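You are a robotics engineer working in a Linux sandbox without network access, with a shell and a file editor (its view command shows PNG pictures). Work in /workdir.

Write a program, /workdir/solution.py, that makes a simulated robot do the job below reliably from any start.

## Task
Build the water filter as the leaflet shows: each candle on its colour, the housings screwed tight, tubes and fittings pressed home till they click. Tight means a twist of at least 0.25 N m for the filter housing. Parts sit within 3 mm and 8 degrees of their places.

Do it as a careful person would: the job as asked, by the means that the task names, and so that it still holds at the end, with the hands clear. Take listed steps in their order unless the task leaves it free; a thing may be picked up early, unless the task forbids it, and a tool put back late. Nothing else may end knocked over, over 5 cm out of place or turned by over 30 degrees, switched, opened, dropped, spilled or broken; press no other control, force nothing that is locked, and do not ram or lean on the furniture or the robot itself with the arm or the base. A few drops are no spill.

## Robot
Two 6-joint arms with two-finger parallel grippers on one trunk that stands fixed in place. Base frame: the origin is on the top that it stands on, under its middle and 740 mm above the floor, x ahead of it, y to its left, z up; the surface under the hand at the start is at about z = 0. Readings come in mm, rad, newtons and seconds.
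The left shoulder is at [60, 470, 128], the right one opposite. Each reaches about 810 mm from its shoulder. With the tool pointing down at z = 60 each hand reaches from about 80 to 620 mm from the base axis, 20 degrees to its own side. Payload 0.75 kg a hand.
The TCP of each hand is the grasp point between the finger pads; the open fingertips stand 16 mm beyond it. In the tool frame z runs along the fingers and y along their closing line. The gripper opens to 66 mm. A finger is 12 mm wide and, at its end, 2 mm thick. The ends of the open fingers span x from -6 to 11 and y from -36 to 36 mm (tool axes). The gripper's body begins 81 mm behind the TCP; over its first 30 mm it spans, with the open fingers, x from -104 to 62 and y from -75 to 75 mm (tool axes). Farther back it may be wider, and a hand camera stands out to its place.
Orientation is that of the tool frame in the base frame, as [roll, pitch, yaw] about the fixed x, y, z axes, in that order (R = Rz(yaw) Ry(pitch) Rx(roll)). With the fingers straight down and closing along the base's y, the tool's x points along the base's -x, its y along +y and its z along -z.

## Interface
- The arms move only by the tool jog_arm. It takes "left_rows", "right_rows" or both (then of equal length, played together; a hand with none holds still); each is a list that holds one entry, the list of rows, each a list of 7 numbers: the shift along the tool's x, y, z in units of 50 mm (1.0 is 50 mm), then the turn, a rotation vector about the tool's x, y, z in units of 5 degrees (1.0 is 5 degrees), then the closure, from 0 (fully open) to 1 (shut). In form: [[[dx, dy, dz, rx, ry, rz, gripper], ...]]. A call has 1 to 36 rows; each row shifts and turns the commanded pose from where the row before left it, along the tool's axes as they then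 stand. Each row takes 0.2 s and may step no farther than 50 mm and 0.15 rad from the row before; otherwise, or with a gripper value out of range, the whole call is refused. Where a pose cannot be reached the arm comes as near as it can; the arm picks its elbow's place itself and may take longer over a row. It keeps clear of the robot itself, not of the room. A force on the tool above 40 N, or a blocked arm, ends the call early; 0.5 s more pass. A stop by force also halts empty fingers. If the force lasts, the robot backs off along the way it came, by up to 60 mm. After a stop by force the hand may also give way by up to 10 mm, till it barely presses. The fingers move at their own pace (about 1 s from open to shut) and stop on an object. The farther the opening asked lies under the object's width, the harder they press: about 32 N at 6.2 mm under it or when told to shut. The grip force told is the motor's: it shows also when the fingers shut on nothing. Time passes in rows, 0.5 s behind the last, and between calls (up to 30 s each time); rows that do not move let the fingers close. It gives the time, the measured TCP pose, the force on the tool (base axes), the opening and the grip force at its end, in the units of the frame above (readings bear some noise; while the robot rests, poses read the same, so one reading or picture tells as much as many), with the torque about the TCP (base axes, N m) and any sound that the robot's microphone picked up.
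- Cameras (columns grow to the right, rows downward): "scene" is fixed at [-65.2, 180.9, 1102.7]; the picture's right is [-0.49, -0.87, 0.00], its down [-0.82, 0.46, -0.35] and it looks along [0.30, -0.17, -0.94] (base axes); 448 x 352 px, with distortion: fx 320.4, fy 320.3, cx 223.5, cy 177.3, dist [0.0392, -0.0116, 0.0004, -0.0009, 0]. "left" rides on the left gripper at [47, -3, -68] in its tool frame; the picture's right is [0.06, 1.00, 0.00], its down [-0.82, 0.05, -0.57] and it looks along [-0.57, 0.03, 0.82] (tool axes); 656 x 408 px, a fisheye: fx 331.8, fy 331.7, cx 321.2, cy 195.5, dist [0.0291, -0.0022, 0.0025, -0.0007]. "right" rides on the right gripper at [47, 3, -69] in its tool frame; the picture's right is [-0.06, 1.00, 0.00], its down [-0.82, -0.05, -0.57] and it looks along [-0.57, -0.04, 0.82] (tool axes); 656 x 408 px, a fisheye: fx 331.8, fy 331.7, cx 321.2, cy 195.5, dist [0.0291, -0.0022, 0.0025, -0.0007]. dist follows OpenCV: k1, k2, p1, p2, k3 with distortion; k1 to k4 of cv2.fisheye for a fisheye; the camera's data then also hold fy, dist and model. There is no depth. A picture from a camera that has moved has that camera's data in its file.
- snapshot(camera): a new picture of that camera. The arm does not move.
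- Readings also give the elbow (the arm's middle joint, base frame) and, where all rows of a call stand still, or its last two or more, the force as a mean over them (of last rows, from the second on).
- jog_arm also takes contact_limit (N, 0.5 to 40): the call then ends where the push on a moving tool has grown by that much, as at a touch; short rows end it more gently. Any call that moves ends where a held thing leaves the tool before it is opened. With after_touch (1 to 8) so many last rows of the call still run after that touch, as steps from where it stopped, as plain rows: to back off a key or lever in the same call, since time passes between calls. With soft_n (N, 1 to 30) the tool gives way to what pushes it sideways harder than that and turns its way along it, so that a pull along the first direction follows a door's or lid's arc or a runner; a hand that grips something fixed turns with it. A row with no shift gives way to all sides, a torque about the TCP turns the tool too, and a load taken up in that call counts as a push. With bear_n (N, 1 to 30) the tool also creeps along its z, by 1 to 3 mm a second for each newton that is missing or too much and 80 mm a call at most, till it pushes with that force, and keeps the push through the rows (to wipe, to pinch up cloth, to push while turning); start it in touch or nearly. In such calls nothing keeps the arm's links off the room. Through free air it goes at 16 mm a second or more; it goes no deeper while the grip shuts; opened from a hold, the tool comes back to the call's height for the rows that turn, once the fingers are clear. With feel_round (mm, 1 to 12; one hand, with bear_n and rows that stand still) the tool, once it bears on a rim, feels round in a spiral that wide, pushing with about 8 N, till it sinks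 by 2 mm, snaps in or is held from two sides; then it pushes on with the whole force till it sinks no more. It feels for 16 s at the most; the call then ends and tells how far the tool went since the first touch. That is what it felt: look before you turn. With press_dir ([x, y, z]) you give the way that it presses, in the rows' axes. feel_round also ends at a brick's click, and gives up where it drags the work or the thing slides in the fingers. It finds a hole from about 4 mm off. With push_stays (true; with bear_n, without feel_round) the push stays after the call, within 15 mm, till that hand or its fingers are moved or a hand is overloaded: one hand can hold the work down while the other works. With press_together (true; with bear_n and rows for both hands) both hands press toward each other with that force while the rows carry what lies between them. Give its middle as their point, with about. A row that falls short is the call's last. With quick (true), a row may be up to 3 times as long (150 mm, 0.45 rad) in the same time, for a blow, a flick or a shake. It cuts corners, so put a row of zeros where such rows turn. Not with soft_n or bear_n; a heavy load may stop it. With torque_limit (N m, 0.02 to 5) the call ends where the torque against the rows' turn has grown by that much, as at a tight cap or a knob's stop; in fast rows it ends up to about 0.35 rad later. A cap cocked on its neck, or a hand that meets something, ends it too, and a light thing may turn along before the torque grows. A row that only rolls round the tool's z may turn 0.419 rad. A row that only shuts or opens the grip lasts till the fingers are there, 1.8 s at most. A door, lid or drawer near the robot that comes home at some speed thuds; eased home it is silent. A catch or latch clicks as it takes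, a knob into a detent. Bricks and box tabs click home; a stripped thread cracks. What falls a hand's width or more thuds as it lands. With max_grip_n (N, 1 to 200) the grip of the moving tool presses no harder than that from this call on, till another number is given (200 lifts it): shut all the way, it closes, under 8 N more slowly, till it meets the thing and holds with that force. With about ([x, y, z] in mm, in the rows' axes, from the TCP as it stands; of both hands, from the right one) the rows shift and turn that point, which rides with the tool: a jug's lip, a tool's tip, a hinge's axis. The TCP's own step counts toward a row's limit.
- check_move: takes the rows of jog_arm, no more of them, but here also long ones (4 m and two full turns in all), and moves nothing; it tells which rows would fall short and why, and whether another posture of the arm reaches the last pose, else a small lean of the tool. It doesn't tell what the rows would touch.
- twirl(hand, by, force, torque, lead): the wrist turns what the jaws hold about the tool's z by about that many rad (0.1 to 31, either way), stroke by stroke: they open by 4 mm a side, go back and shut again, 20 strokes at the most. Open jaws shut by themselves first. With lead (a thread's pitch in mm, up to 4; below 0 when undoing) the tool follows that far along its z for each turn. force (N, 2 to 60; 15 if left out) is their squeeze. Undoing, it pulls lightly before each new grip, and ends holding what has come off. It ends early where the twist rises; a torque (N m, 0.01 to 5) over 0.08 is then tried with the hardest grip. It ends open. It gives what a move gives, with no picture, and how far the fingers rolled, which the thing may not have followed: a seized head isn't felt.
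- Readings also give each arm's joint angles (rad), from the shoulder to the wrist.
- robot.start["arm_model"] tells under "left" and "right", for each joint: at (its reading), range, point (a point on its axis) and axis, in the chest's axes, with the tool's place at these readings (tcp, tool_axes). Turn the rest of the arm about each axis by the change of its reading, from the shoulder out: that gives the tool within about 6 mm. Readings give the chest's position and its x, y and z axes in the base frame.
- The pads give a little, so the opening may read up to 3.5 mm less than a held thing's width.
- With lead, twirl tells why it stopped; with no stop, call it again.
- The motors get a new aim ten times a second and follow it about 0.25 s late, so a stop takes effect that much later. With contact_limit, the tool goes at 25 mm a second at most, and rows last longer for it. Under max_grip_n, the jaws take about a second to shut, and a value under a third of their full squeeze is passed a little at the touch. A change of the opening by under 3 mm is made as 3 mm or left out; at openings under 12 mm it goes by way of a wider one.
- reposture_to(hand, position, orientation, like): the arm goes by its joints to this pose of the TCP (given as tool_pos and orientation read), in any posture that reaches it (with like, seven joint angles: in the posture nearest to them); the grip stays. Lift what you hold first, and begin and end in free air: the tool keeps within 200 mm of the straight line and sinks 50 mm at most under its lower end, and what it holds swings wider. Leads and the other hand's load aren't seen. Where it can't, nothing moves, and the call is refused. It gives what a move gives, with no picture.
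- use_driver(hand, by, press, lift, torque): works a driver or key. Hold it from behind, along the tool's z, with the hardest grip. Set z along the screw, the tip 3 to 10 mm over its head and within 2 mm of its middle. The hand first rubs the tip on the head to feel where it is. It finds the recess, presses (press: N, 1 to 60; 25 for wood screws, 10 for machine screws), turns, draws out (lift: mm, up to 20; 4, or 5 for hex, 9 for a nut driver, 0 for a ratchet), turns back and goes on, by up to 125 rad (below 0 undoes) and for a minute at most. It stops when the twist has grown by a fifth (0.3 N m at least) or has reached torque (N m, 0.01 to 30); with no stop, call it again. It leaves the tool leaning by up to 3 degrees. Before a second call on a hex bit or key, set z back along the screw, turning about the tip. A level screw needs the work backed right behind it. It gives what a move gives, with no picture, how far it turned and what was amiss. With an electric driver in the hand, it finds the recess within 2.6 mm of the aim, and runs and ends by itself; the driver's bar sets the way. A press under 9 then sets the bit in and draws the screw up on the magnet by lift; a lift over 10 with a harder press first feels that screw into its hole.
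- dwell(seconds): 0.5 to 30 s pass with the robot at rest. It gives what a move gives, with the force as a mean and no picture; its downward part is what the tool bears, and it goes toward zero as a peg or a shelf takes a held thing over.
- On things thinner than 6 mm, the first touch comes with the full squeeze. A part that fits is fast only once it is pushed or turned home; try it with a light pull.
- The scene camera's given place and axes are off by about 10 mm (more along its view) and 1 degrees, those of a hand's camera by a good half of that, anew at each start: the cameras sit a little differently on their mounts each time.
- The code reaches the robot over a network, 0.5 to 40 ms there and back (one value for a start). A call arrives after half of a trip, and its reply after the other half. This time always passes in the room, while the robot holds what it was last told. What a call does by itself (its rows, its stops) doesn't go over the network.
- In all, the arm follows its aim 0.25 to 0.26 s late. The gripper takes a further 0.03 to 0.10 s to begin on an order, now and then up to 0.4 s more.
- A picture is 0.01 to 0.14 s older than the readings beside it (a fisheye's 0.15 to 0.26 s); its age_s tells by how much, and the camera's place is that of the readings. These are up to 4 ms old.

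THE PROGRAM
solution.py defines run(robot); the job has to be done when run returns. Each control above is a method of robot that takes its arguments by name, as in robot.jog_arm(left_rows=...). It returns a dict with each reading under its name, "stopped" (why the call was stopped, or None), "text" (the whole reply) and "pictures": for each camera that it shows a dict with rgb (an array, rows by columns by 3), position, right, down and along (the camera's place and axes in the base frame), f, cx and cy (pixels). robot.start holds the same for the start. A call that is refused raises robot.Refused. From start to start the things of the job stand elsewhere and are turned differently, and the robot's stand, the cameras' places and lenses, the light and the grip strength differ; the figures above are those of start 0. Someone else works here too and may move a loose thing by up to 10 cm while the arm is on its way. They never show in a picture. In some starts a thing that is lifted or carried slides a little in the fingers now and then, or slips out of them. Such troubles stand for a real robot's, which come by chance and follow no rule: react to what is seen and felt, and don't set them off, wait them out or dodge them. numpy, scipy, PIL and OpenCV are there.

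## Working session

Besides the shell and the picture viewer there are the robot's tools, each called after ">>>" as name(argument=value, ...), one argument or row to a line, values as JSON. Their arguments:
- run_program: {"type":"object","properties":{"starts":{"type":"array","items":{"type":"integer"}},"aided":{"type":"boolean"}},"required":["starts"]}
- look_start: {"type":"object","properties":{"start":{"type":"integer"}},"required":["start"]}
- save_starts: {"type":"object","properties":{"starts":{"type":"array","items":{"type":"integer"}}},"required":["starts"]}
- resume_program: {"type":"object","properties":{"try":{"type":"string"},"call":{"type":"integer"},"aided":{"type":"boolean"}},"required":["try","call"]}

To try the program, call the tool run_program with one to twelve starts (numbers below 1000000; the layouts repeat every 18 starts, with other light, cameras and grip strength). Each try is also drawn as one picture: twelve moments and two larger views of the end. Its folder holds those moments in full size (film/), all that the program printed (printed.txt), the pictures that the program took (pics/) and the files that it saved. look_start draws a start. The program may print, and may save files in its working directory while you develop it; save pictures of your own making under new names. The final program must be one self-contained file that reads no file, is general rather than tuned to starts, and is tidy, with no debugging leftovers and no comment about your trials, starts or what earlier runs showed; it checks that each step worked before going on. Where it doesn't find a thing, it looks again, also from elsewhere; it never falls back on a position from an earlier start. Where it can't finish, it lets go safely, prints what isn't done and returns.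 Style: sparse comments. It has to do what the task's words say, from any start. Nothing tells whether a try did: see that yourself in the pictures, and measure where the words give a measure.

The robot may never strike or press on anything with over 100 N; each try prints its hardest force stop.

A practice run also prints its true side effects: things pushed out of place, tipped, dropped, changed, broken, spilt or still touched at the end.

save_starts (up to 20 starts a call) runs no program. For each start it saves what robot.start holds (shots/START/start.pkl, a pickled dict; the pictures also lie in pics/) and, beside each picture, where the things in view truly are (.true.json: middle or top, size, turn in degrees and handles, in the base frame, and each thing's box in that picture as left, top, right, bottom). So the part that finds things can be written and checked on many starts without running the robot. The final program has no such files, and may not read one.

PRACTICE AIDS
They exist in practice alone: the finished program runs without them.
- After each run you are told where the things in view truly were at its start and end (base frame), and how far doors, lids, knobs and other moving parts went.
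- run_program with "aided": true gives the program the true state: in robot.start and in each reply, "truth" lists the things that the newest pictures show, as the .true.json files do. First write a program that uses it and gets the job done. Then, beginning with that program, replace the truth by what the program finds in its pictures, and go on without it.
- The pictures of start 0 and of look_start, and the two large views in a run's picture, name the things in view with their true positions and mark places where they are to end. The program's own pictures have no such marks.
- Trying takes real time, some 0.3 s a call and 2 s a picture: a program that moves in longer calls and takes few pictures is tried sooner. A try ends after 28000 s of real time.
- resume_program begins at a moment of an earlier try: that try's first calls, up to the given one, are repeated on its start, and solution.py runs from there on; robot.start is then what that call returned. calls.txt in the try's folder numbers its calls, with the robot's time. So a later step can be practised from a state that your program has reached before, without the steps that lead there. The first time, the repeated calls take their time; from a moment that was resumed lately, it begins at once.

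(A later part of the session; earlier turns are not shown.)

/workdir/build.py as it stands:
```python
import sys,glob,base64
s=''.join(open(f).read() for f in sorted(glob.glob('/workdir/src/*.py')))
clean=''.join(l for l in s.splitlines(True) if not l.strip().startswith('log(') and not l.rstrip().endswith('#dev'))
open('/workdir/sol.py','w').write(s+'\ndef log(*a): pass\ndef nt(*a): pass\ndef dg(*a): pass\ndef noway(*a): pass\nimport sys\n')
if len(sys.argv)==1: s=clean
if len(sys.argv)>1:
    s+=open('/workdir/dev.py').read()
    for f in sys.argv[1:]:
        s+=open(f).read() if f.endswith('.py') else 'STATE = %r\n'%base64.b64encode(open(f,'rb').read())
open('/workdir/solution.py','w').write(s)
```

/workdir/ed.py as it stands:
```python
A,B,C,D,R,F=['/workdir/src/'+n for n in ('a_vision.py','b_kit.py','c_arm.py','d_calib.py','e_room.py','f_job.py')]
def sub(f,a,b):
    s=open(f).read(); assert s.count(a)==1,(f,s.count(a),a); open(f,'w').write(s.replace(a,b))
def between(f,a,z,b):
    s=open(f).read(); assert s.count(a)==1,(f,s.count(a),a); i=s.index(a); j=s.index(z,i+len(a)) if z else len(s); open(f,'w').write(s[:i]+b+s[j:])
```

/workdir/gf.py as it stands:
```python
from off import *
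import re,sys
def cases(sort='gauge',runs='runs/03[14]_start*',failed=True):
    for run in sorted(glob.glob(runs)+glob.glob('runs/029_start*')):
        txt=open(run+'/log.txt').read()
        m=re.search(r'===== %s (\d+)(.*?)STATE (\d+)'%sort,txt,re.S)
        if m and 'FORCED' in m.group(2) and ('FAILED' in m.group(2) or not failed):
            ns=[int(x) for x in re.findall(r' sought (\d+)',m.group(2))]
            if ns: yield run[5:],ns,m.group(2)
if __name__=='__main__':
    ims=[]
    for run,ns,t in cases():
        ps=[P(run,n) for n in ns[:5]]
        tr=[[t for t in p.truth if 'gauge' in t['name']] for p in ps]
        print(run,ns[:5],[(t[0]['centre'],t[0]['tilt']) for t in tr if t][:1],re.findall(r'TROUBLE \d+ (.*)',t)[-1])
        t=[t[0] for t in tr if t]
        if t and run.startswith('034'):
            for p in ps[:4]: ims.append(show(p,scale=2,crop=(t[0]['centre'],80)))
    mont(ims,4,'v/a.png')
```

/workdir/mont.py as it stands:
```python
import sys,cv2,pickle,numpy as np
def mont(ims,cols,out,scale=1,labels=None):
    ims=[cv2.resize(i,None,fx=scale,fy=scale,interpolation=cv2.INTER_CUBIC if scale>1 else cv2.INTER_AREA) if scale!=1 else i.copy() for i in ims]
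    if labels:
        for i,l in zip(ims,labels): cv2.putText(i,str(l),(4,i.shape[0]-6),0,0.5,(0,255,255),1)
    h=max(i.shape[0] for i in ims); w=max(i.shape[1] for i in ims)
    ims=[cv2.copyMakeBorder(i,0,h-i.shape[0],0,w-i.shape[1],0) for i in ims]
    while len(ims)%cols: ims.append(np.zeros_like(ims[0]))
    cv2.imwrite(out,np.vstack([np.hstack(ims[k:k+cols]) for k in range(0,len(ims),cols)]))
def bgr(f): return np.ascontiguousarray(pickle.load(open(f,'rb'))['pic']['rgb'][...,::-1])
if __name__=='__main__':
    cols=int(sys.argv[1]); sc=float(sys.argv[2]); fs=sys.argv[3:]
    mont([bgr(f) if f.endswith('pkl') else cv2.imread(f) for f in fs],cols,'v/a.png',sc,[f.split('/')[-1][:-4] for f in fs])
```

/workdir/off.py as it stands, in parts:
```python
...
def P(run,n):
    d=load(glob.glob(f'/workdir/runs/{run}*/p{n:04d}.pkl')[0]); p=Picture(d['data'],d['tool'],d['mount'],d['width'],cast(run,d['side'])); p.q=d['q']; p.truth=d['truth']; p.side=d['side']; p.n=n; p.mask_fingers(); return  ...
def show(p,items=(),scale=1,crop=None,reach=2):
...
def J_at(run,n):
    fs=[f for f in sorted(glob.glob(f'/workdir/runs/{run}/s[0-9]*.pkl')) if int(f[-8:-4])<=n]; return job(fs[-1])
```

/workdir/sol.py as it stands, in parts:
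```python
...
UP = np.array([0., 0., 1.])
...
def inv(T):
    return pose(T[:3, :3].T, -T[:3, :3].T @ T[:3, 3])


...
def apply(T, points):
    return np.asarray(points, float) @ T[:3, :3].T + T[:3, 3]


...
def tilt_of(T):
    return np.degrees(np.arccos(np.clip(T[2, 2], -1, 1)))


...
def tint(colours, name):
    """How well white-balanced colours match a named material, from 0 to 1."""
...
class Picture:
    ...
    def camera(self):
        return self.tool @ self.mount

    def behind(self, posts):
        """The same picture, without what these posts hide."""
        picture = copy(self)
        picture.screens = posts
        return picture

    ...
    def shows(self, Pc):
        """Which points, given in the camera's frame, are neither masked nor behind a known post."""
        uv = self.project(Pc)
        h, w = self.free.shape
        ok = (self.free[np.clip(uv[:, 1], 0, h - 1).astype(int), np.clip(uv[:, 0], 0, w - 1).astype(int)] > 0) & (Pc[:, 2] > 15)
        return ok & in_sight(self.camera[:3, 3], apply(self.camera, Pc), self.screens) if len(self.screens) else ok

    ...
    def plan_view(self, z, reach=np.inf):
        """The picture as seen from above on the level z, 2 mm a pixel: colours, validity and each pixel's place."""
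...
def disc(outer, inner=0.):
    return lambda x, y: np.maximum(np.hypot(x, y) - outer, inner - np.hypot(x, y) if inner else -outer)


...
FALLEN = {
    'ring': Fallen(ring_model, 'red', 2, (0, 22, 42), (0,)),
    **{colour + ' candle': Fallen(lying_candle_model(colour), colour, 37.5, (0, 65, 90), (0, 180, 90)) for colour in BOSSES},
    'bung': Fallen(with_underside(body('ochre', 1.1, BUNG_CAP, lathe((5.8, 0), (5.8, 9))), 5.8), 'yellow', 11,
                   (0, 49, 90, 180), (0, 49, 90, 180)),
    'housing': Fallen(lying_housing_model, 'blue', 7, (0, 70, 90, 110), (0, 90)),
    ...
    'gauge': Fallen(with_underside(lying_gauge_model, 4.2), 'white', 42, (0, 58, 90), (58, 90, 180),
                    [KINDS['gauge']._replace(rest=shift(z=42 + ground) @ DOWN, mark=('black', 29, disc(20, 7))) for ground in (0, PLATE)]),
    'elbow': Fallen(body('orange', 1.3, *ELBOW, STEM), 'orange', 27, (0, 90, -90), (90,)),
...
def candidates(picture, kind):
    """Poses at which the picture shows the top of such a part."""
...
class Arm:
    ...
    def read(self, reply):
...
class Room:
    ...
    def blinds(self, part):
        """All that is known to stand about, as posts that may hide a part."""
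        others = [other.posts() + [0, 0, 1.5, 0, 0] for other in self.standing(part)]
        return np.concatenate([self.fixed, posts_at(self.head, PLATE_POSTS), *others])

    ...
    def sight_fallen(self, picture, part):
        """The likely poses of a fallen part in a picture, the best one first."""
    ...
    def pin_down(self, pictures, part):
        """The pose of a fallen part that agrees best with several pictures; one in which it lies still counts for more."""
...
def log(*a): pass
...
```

```bash
cd /workdir && for d in runs/037_start* runs/032_start* runs/030_start*; do python3 - $d <<'E'
import sys,re
L=open(sys.argv[1]+'/log.txt').read()
sec=[s for s in L.split('===== ')[1:] if s.startswith('spout')]
if sec:
    s=sec[0]
    print(sys.argv[1][5:],'spare',re.findall(r' spare (\S+)',s),'hand',['%.2f'%(int(a)/int(b)) for a,b in re.findall(r' hand \d+ \[.*\] (\d+) (\d+)',s)])
E
done
```

```text
037_start113 spare ['12.9'] hand ['0.86', '0.91', '0.83']
037_start121 spare ['4.5'] hand ['0.97', '0.98', '0.85']
037_start122 spare ['5.2'] hand ['0.96', '0.95', '0.60']
037_start123 spare ['4.1'] hand ['0.97', '0.92', '0.81']
037_start124 spare ['12.4'] hand ['0.83', '0.94', '0.81']
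037_start125 spare ['8.5'] hand ['0.89', '0.89', '0.95']
037_start126 spare ['6.8'] hand ['0.97', '0.93', '0.85']
037_start127 spare ['9.9'] hand ['0.94', '0.98', '0.80']
037_start501 spare ['6.6'] hand ['1.00', '0.98', '0.87']
037_start503 spare ['6.6'] hand ['0.84', '0.91', '0.83']
037_start509 spare ['11.7'] hand ['0.90', '0.94', '0.94']
037_start514 spare ['7.4'] hand ['0.80', '0.92', '0.93']
032_start85 spare ['10.0'] hand ['0.88', '0.89', '0.82']
032_start86 spare ['4.3'] hand ['0.96', '0.97', '0.85']
032_start87 spare ['6.3'] hand ['0.94', '0.98', '0.70']
032_start88 spare ['13.4'] hand ['0.82', '0.90', '0.84']
032_start89 spare ['6.0'] hand ['0.90', '0.95', '0.80']
032_start90 spare ['5.8'] hand ['0.86', '0.90', '0.85']
032_start91 spare ['5.8'] hand ['0.90', '0.89', '0.73']
032_start92 spare ['7.3'] hand ['0.90', '0.95', '0.92']
032_start93 spare ['2.7'] hand ['0.98', '0.92', '0.85']
032_start94 spare ['12.7'] hand ['0.92', '0.95', '0.85']
032_start95 spare ['11.0'] hand ['0.87', '0.86', '0.68']
032_start96 spare ['5.3'] hand ['0.95', '0.94', '0.79']
030_start61 spare ['6.6'] hand ['1.00', '0.85']
030_start62 spare ['2.3'] hand ['0.96', '0.77']
030_start63 spare ['10.2'] hand ['0.90', '0.92']
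030_start64 spare ['3.9'] hand ['0.88', '0.83']
030_start65 spare ['8.4'] hand ['0.95', '0.90']
030_start66 spare ['7.9'] hand ['0.98', '0.83']
030_start67 spare ['5.0'] hand ['0.95', '0.85']
030_start68 spare ['5.9'] hand ['0.98', '0.70']
030_start69 spare ['6.9'] hand ['0.96', '0.92']
030_start70 spare ['10.7'] hand ['0.97', '0.77']
030_start71 spare ['7.4'] hand ['0.95', '0.87']
030_start72 spare ['6.5'] hand ['0.95', '0.84']
```

```bash
cd /workdir && cat > gf3.py <<'E'
from off import *
from gf import cases
ims=[]
for run,ns,t in cases(failed=False):
    if run[-3:] in ('109','115','116','110','t49','t73'):
        import re
        print(run,ns[:6],[l[:110] for l in t.split('\n') if l.startswith((' sought',' lies'))][:3])
        for n in ns[:3]: ims.append(cv2.resize(show(P(run,n)),None,fx=.7,fy=.7,interpolation=cv2.INTER_AREA))
mont(ims,3,'v/a.png')
E
python3 gf3.py; sed -n 225,345p src/a_vision.py
```

```text
029_start49 [1551, 1584, 1587, 1590, 1593, 1596] [' sought 1551 6 [array([314.26,  11.  ,  10.57])]', ' lies 1560 [330.16  42.44  20.17] 91.43082378169395 -0.8716628126219526 430 518 TRUE [353.0, 145.0] z[5.0, 47.', ' sought 1584 0 []']
031_start73 [1852, 1855, 1858, 1861, 1864, 1877] [' sought 1852 0 []', ' sought 1855 0 []', ' sought 1858 0 []']
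034_start109 [1143, 1146, 1149, 1152, 1155, 1158] [' sought 1143 0 []', ' sought 1146 0 []', ' sought 1149 0 []']
034_start110 [1299, 1302, 1305, 1308, 1311, 1314] [' sought 1299 0 []', ' sought 1302 0 []', ' sought 1305 0 []']
034_start115 [1330, 1333, 1336, 1348, 1351, 1363] [' sought 1330 0 []', ' sought 1333 0 []', ' sought 1336 1 [array([ 413.58, -106.1 ,   16.63])]']
034_start116 [819, 822, 825, 837, 840, 843] [' sought 819 0 []', ' sought 822 0 []', ' sought 825 7 [array([235.26,  20.13,  29.16])]']
def body(colour, step, *solids):
    return lambda eye: [outline(solids, eye, step, colour)]


def placed(model, T):
    back, R = inv(T), T[:3, :3].T
    return lambda eye: [Edge(apply(T, e.points), e.tangents @ R, e.outward @ R, *e[3:]) for e in model(apply(back, eye))]


def finger_model(width):
    def model(eye):
        edges = []
        for s in (-1, 1):
            y = width / 2
            front, back = np.array([8.66, s * (y - .24), 14.76]), np.array([-1.18, s * (y - .24), 14.76])
            root, rim, ridge = np.array([-21.17, s * (y + 5.36), -40]), front + [0, s * 1.97, 0], [15.54, s * (y + 17), -20]
            edges += [line(.85 * front + .15 * back, .15 * front + .85 * back, [0, -s, 1], 12, 'dark'),
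                      line(.95 * back + .05 * root, root, [-1, -s, 0], 30, 'dark'),
                      line(.95 * rim + .05 * np.array(ridge), ridge, [1, s, 1], 30, 'dark')]
        return edges
    return model


def in_sight(eye, points, posts):
    x, y, radius, z0, z1 = (np.array(posts) - [*eye[:2], 0, eye[2], eye[2]]).T
    dx, dy, dz = (points - eye + 1e-9).T[..., None]
    t0, t1 = np.sort([z0 / dz, z1 / dz], 0).clip(0, 1)
    t = np.clip((dx * x + dy * y) / (dx * dx + dy * dy), t0, t1)
    return ((t1 <= t0) | (np.hypot(t * dx - x, t * dy - y) > radius)).all(1)


class Picture:
    """A hand camera's picture, with the camera's place in the room and in the tool."""

    def __init__(self, data, tool, mount, width, cast=None):
        self.data, self.tool, self.mount, self.width = data, tool, mount, width
        rgb = data['rgb'].astype(np.float32)
        smooth = cv2.GaussianBlur(rgb, (0, 0), 1.5)
        low = smooth.min(2)
        white = np.median(smooth[low >= np.percentile(low, 96)], 0)
        self.cast = np.clip(white / white[1], [.86, 1, .84], [1.16, 1, 1.1]) if cast is None else cast
        self.img = cv2.GaussianBlur(rgb / np.float32(self.cast * np.clip(white[1], 165, 240)), (0, 0), .7)
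        self.free = np.ones(low.shape, np.uint8)
        self.free[:4], self.free[-4:], self.free[:, :4], self.free[:, -4:] = 0, 0, 0, 0
        self.screens = []

    @property
    def camera(self):
        return self.tool @ self.mount

    def behind(self, posts):
        """The same picture, without what these posts hide."""
        picture = copy(self)
        picture.screens = posts
        return picture

    def mask_fingers(self):
        for s in (-1, 1):
            y = self.width / 2
            corners = np.array([(9.5, y - 1, 15.3), (-1.8, y - 1, 15.3), (-34, y + 8, -75), (-34, y + 90, -75), (30, y + 60, -68),
                                (24, y + 45, -38), (19, y + 21, -24), (9.5, y + 2.3, 15.3)]) * [1, s, 1]
            outline = np.concatenate([np.linspace(a, b, 12) for a, b in zip(corners, np.roll(corners, -1, 0))])
            cv2.fillPoly(self.free, [self.project(apply(inv(self.mount), outline)).round().astype(np.int32)], 0)

    def project(self, P):
        d = self.data
        r = np.hypot(P[..., 0], P[..., 1]) + 1e-9
        angle = np.arctan2(r, P[..., 2])
        k = angle * np.polyval([*d['dist'][::-1], 1], np.minimum(angle, 1.6) ** 2) / r
        return np.stack([d['f'] * P[..., 0] * k + d['cx'], d['fy'] * P[..., 1] * k + d['cy']], -1)

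    def on_level(self, uv, z):
        """Where the sight lines through these pixels meet the level z."""
        d = self.data
        xy = (np.asarray(uv, float) - [d['cx'], d['cy']]) / [d['f'], d['fy']]
        angle = bent = np.linalg.norm(xy, axis=-1, keepdims=True) + 1e-9
        for _ in range(6):
            angle = bent / np.polyval([*d['dist'][::-1], 1], angle ** 2)
        C = self.camera
        ray = np.concatenate([np.sin(angle) * xy / bent, np.cos(angle)], -1) @ C[:3, :3].T
        return C[:3, 3] + ray * (z - C[2, 3]) / np.minimum(ray[..., 2:], -1e-3)

    def sample(self, uv):
        grid = uv.reshape(len(uv), -1, 2).astype(np.float32)
        return cv2.remap(self.img, grid, None, cv2.INTER_CUBIC, borderMode=cv2.BORDER_REPLICATE).reshape(*uv.shape[:-1], 3)

    def shows(self, Pc):
        """Which points, given in the camera's frame, are neither masked nor behind a known post."""
        uv = self.project(Pc)
        h, w = self.free.shape
        ok = (self.free[np.clip(uv[:, 1], 0, h - 1).astype(int), np.clip(uv[:, 0], 0, w - 1).astype(int)] > 0) & (Pc[:, 2] > 15)
        return ok & in_sight(self.camera[:3, 3], apply(self.camera, Pc), self.screens) if len(self.screens) else ok

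    def blobs(self, name, least=25, level=0.):
        """The pixels of each patch of a material that could lie at a level."""
        mask = ((tint(self.img, name) > .5) & (self.free > 0)).astype(np.uint8)
        if len(self.screens):
            mask[mask > 0] = self.shows(apply(inv(self.camera), self.on_level(np.argwhere(mask)[:, ::-1], level)))
        count, labels, stats, _ = cv2.connectedComponentsWithStats(mask)
        return [np.argwhere(labels == i)[:, ::-1] for i in range(1, count) if stats[i, 4] >= least]

    def plan_view(self, z, reach=np.inf):
        """The picture as seen from above on the level z, 2 mm a pixel: colours, validity and each pixel's place."""
        C = self.camera
        half = int(min(1.5 * (C[2, 3] - z) + 40, reach) / 2)
        span = 2 * np.arange(-half, half + 1)
        spots = np.stack([*np.meshgrid(C[0, 3] + span, C[1, 3] + span), np.full((len(span),) * 2, z)], -1)
        local = apply(inv(C), spots)
        return self.sample(self.project(local)), self.shows(local.reshape(-1, 3)).reshape(len(span), -1), spots

    def trace(self, T, edge, reach):
        """Looks across an edge, placed by T in the camera's frame, for where it really is."""
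        edge = keep(edge, self.shows(apply(T, edge.points)))
        if not len(edge.points):
            return np.zeros((0, 3)), np.zeros((0, 2)), np.zeros((0, 2)), 0
        uv = self.project(apply(T, edge.points))
        along = unit(self.project(apply(T, edge.points + .3 * edge.tangents)) - uv)
        normal = along[:, ::-1] * [-1, 1]
        outward = self.project(apply(T, edge.points + .3 * edge.outward)) - uv
        normal *= np.where((normal * outward).sum(1) < 0, -1, 1)[:, None]
        gap = 4
```

View /workdir/v/a.png

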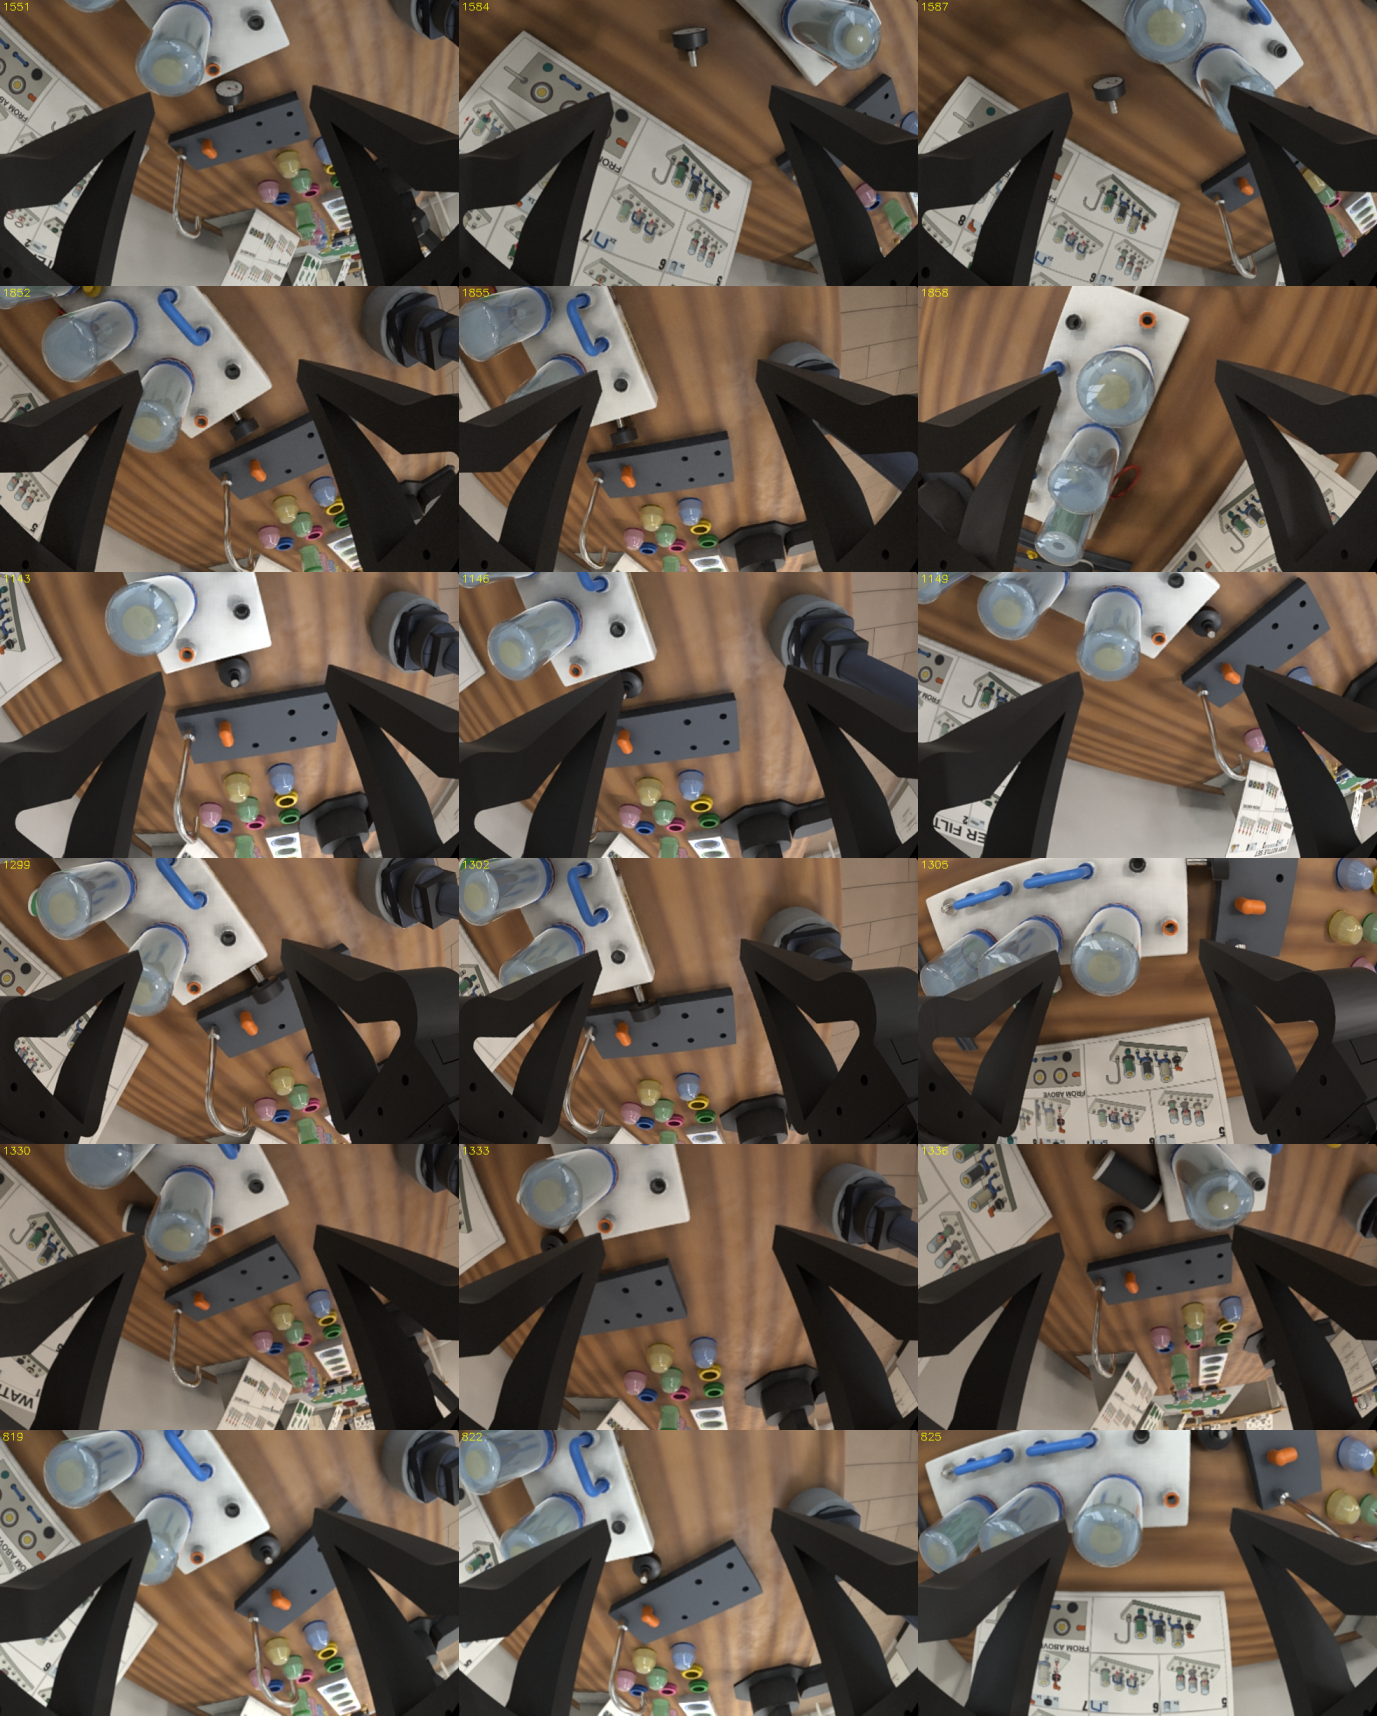

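```bash
cd /workdir && sed -n 60,135p src/a_vision.py; sed -n 345,400p src/a_vision.py
```

```text
    return np.asarray(points, float) @ T[:3, :3].T + T[:3, 3]


def unit(v):
    return v / (np.linalg.norm(v, axis=-1, keepdims=True) + 1e-12)


def yaw_of(T):
    return np.degrees(np.arctan2(T[1, 0] - T[0, 1], T[0, 0] + T[1, 1]))


def tilt_of(T):
    return np.degrees(np.arccos(np.clip(T[2, 2], -1, 1)))


def upright(p, yaw=0.):
    return pose(p=p) @ turn('z', yaw)


def spread(mm, degrees):
    return np.r_[np.broadcast_to(mm, 3), np.radians(np.broadcast_to(degrees, 3))].astype(float)


def ramp(x, a, b):
    return np.clip((x - a) / (b - a), 0, 1)


# ---------------------------------------------------------------- pictures

def tint(colours, name):
    """How well white-balanced colours match a named material, from 0 to 1."""
    if name is None:
        return np.ones(colours.shape[:-1], np.float32)
    flat = np.maximum(colours, 1e-3).astype(np.float32).reshape(-1, 1, 3)
    h, s, v = np.moveaxis(cv2.cvtColor(flat, cv2.COLOR_RGB2HSV).reshape(colours.shape), -1, 0)
    hue, sat, val = TINTS[name]
    fit = 1. if hue is None else ramp(np.abs((h - hue[0] + 180) % 360 - 180), hue[1] + hue[2], hue[1])
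    for x, edges in ((s, sat), (v, val)):
        for none, full in edges:
            fit = fit * ramp(x, none, full)
    return fit


TINTS = {
    'blue': ((218, 18, 8), [(.25, .5)], [(.12, .2)]),
    'green': ((135, 25, 8), [(.2, .4)], [(.08, .15)]),
    'teal': ((180, 16, 8), [(.25, .45)], [(.08, .15)]),
    'petrol': ((180, 22, 10), [(.15, .3)], [(.04, .08)]),
    'cream': ((42, 10, 8), [(.08, .17), (.48, .38)], [(.35, .5)]),
    'yellow': ((45, 8, 5), [(.55, .7)], [(.25, .4)]),
    'ochre': ((45, 9, 5), [(.3, .45)], [(.05, .1)]),
    'orange': ((20, 7, 4), [(.62, .74)], [(.15, .28)]),
    'amber': ((20, 11, 5), [(.4, .6)], [(.12, .22)]),
    'glass': ((215, 25, 15), [(.02, .1), (.55, .45)], [(.3, .42)]),
    'red': ((2, 10, 8), [(.35, .55)], [(.2, .32)]),
    'wood': ((27, 8, 8), [(.25, .4)], [(.12, .2)]),
    'black': (None, [(.4, .25)], [(.42, .3)]),
    'dark': (None, [], [(.4, .28)]),
    'grey': (None, [(.25, .14)], [(.3, .42)]),
    'white': (None, [(.2, .1)], [(.45, .65)]),
}

Edge = namedtuple('Edge', 'points tangents outward inner outer')
Fit = namedtuple('Fit', 'T hits tried')


def line(a, b, outward, n, inner, outer=None):
    a, b = np.array(a, float), np.array(b, float)
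    points = a + np.linspace(0, 1, n)[:, None] * (b - a)
    return Edge(points, np.tile(unit(b - a), (n, 1)), np.tile(np.array(outward, float), (n, 1)), inner, outer)


def circle(centre, radius, n, inner, outer=None, hole=False):
    a = np.arange(n) * 2 * np.pi / n
    out = np.c_[np.cos(a), np.sin(a), 0 * a]
    return Edge(centre + radius * out, np.cross(UP, out), -out if hole else out, inner, outer)
        gap = 4
        steps = np.arange(-int(2 * reach) - gap - 1, int(2 * reach) + gap + 2) * .5
        grid = uv[:, None] + steps[None, :, None] * normal[:, None]
        colours = sum(self.sample(grid + k * along[:, None]) for k in (-1, 0, 1)) / 3
        slope = np.linalg.norm(colours[:, 2:] - colours[:, :-2], axis=2)[:, gap - 1:1 - gap]
        inside = tint(colours, edge.inner)
        match = inside[:, :-2 * gap] * tint(colours, edge.outer)[:, 2 * gap:]
        if edge.inner:
            match = match * (1 - .7 * inside[:, 2 * gap:])
        steps = steps[gap:-gap]
        peak = (slope[:, 1:-1] >= slope[:, 2:]) & (slope[:, 1:-1] > slope[:, :-2])
        score = peak * match[:, 1:-1] * np.sqrt(slope[:, 1:-1]) * (1 - .4 * (steps[1:-1] / reach) ** 2)
        i, j = np.arange(len(uv)), score.argmax(1) + 1
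        before, top, after = slope[i, j - 1], slope[i, j], slope[i, j + 1]
        offset = steps[j] + .25 * (before - after) / np.minimum(before - 2 * top + after, -1e-6)
        ok = (score[i, j - 1] > 0) & (match[i, j] > .2) & (top * np.minimum(1.5 * match[i, j], 1) ** 2 > .025)
        return edge.points[ok], (uv + offset[:, None] * normal)[ok], normal[ok], len(uv)


def fit(views, T0, sigma, reaches=(12, 6, 3, 2), start=None):
    """Fits a pose near T0 to the edges of views: (picture, camera pose, model) each."""
    x = np.zeros(6) if start is None else to_vec(inv(T0) @ start)
    for reach in reaches:
        found, tried = [], 0
        for picture, camera, model in views:
            T = inv(camera) @ T0 @ from_vec(x)
            traces = [picture.trace(T, edge, reach) for edge in model(inv(T)[:3, 3])]
            found.append((picture, inv(camera) @ T0, *(np.concatenate([t[k] for t in traces]) for k in range(3))))
            tried += sum(t[3] for t in traces)

        def misses(x):
            D = from_vec(x)
            return np.concatenate([((p.project(apply(T @ D, P)) - uv) * n).sum(1) for p, T, P, uv, n in found])

        for scale in (reach / 2, reach / 3, reach / 4, reach / 4):
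            r = misses(x)
            J = np.array([(misses(x + 1e-5 * e) - r) * 1e5 for e in np.eye(6)]).T
            w = 1 / (1 + (r / scale) ** 2) / max(1., reach / 4) ** 2
            x = x - np.linalg.solve(J.T @ (J * w[:, None]) + np.diag(sigma ** -2.), J.T @ (w * r) + x / sigma ** 2)
    depths = np.concatenate([apply(T @ from_vec(x), P)[:, 2] for _, T, P, _, _ in found])
    return Fit(T0 @ from_vec(x), int((np.abs(misses(x)) < np.clip(140 / depths, 1, 1.6)).sum()), tried)


def best_fit(views, T0, sigma, reaches, nudges, enough=.7):
    """The same, begun again from nudged poses for as long as too few of the edges are found."""
    best = fit(views, T0, sigma, reaches)
    for nudge in nudges:
        if best.hits > enough * best.tried:
            break
        found = fit(views, T0 @ nudge, sigma, reaches)
        if found.hits > 1.1 * best.hits + 2:
            best = found
    return best


def around(distance, n=6):
```

```bash
cd /workdir && cat > gf4.py <<'E'
from off import *
ims=[]
for run,n in (('034_start109',1143),('034_start109',1149),('034_start116',819),('034_start115',1336),('034_start110',1302),('031_start73',1852)):
    J=J_at(run,n); part=next(p for p in J.room.parts if p.name=='gauge'); part.T=None; part.lost=True; part.hold=None
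    p=P(run,n); tr=[t for t in p.truth if 'gauge' in t['name']]; c=tr[0]['centre']; q=p.behind(J.room.blinds(part))
    print(run,c,tr[0]['tilt'],[[T[:3,3].round() for T in candidates(q,k)[:3]] for k in FALLEN['gauge'].backs])
    ims.append(show(p,(),3,(c,50)))
    m=copy(p); m.data=dict(p.data,rgb=np.uint8(255*np.repeat(tint(p.img,'black')[...,None],3,2))); ims.append(show(m,(),3,(c,50)))
mont(ims,4,'v/a.png')
E
python3 gf4.py
```

```text
034_start109 [238.0, 23.0, 21.0] 180 [[array([279.,  79.,  42.])], [array([289.,  57.,  72.]), array([245.,  59.,  72.])]]
034_start109 [238.0, 23.0, 21.0] 180 [[array([280.,  77.,  42.]), array([216.,  19.,  42.]), array([220.,  51.,  42.])], [array([222.,  29.,  72.]), array([266.,  53.,  72.]), array([120.,  57.,  72.])]]
034_start116 [242.0, 11.0, 21.0] 180 [[array([252.,  28.,  42.]), array([296.,  74.,  42.])], [array([246.,   8.,  72.]), array([286.,  50.,  72.]), array([256.,  40.,  72.])]]
034_start115 [407.0, -11.0, 21.0] 180 [[array([482.,  66.,  42.]), array([432.,  70.,  42.]), array([386., -64.,  42.])], [array([426.,  50.,  72.]), array([400., -62.,  72.])]]
034_start110 [210.0, 20.0, 35.0] 72 [[array([202.,  54.,  42.]), array([260.,  50.,  42.]), array([296.,  48.,  42.])], [array([246.,  30.,  72.]), array([278.,  28.,  72.]), array([192.,  34.,  72.])]]
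031_start73 [231.0, 144.0, 26.0] 0 [[array([249.,  50.,  42.]), array([281.,  76.,  42.]), array([219.,  50.,  42.])], [array([233.,  28.,  72.]), array([283.,  52.,  72.])]]
```

View /workdir/v/a.png

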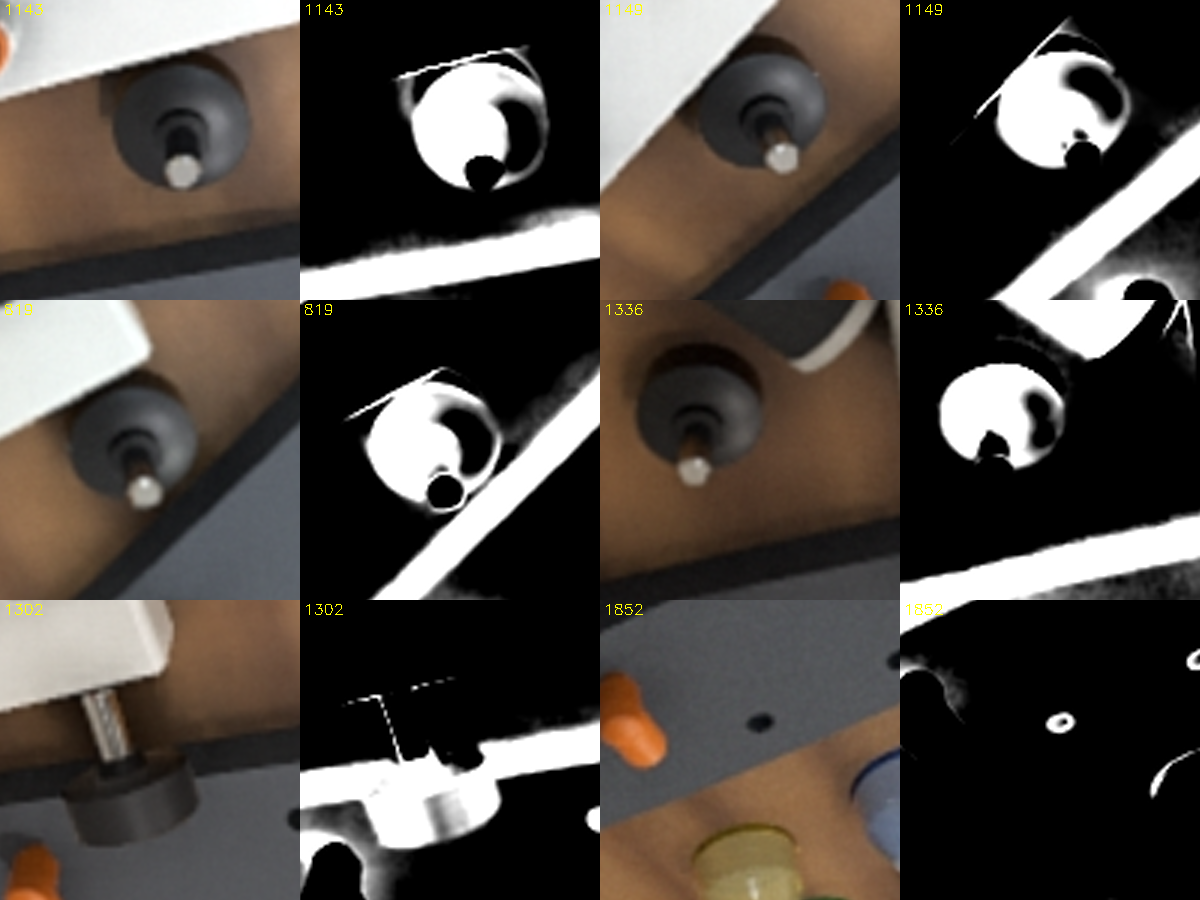

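```bash
cd /workdir && cat > gf4.py <<'E'
from off import *
ims=[]
for run,n in (('034_start109',1143),('034_start109',1149),('034_start116',819),('034_start115',1336)):
    J=J_at(run,n); part=next(p for p in J.room.parts if p.name=='gauge'); part.T=None; part.lost=True; part.hold=None
    p=P(run,n); tr=[t for t in p.truth if 'gauge' in t['name']]; c=tr[0]['centre']; q=p.behind(J.room.blinds(part))
    col,seen,spots=q.plan_view(13); i,j=np.unravel_index(np.linalg.norm(spots[...,:2]-c[:2],axis=2).argmin(),seen.shape)
    print(p.camera[:3,3],apply(inv(J.room.head),c))
    for im in (col[...,::-1]*(.4+.6*seen[...,None]),np.repeat((tint(col,'black')*seen)[...,None],3,2)):
        ims.append(cv2.resize(np.uint8(np.clip(im[i-35:i+35,j-35:j+35],0,1)*255),None,fx=4,fy=4,interpolation=cv2.INTER_NEAREST))
mont(ims,4,'v/a.png')
E
python3 gf4.py
```

```text
[ 204.79 -101.24  273.74] [-31.12 197.87  21.  ]
[ 162.12 -131.07  275.42] [-31.12 197.87  21.  ]
[ 200.08 -145.62  275.36] [-73.99 200.09  21.  ]
[ 356.11 -191.93  269.72] [ 88.55 178.3   21.  ]
```

View /workdir/v/a.png

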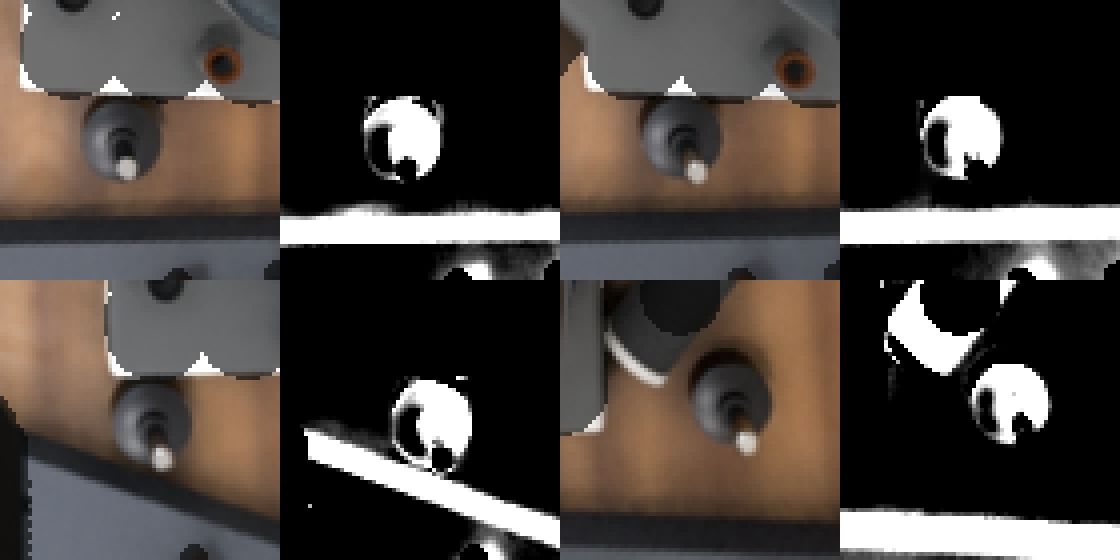

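```bash
cd /workdir && cat > gf2.py <<'E'
from off import *
from gf import cases
from multiprocessing import Pool
import sol,sys,re
def one(a):
    run,ns,txt=a; J=J_at(run,ns[0]); part=next(p for p in J.room.parts if p.name=='gauge'); part.T=None; part.lost=True; part.hold=None
    first=[int(x) for x in re.findall(r' track (\d+)',txt.split('FORCED')[1])][:1]
    ns=[n for n in ns if not first or n<first[0]][:12]
    ps=[P(run,n) for n in ns]
    tr=[t for p in ps for t in p.truth if 'gauge' in t['name']]
    if not tr: return run+' none'
    c=np.array(tr[-1]['centre']); s=run+' %s t%s'%(c,tr[-1]['tilt'])
    ps=[p for p in ps if p.behind(J.room.blinds(part)).shows(apply(inv(p.camera),[c+5*UP]))[0] and np.linalg.norm(c[:2]-p.camera[:2,3])<260][:3]
    for p in ps:
        f=J.room.sight_fallen(p,part); s+=' | %s'%('%.0f t%.0f'%(np.linalg.norm(apply(f[0].T,[0,0,21])-c),tilt_of(f[0].T)) if f else '-')
    try:
        b=J.room.pin_down(ps,part); s+='  => %.0f t%.0f %d/%d'%(np.linalg.norm(apply(b.T,[0,0,21])-c),tilt_of(b.T),b.hits,b.tried)
    except ValueError: s+=' nothing'
    return s
if __name__=='__main__':
    for s in Pool(2).imap(one,list(cases(failed=False))): print(s,flush=True)
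E
cat > /tmp/e.py <<'E'
import sys; sys.path.insert(0,'/workdir')
from ed import *
sub(B,"mark=('black', 29, disc(20, 7))","mark=('black', 29, disc(20))")
E
python3 /tmp/e.py; python3 build.py; OMP_NUM_THREADS=1 timeout 560 python3 gf2.py
```

```text
029_start49 [353. 145.  26.] t0 nothing
029_start50 [231. 116.  26.] t0 | 12 t3  => 18 t21 60/78
029_start53 [247. -46.  47.] t69 | 72 t179 | 75 t180 | 70 t178  => 67 t180 154/185
029_start54 [297.  23.  20.] t90 | - | - | 100 t147  => 118 t180 23/114
031_start73 [231. 144.  26.] t0 | 128 t60  => 130 t58 79/127
031_start74 [210.  13.  29.] t130 | 20 t168 | - | -  => 23 t180 90/184
031_start77 [235. -11.  50.] t92 | - | - | 11 t177  => 16 t173 66/206
031_start78 [222. -41.  51.] t23 | 181 t90  => 181 t90 16/17
031_start80 [224.  21.  21.] t0 | 10 t2  => 28 t90 65/140
031_start81 [311. 159.  33.] t49 nothing
031_start83 [319.  51.  22.] t97 | - nothing
031_start84 [224. 110.  65.] t1 | 181 t180 | 181 t180 | 552 t157  => 181 t180 146/146
034_start109 [238.  23.  21.] t180 | 10 t179 | 10 t178 | 10 t179  => 10 t180 153/195
034_start110 [210.  20.  35.] t72 | - | - | - nothing
034_start111 [244. -11.  20.] t90 | 10 t90  => 10 t90 52/61
034_start112 [336. 148.  62.] t2 nothing
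034_start114 [226. -31.  51.] t0 | 8 t3  => 23 t58 46/143
034_start115 [407. -11.  21.] t180 | 18 t179 | 21 t178 | 19 t179  => 18 t180 155/196
034_start116 [242.  11.  21.] t180 | 9 t169 | 10 t179 | 9 t178  => 5 t180 149/192
034_start117 [253. -31.  51.] t23 | - | - | 414 t158  => 414 t158 22/26
034_start118 [277.  61.  20.] t90 | 28 t92  => 29 t90 93/140
034_start119 [305.  30.  20.] t90 | 8 t91  => 2 t90 113/141
034_start120 [236. -40.  51.] t17 | - | - | 173 t29  => 182 t58 47/87
```

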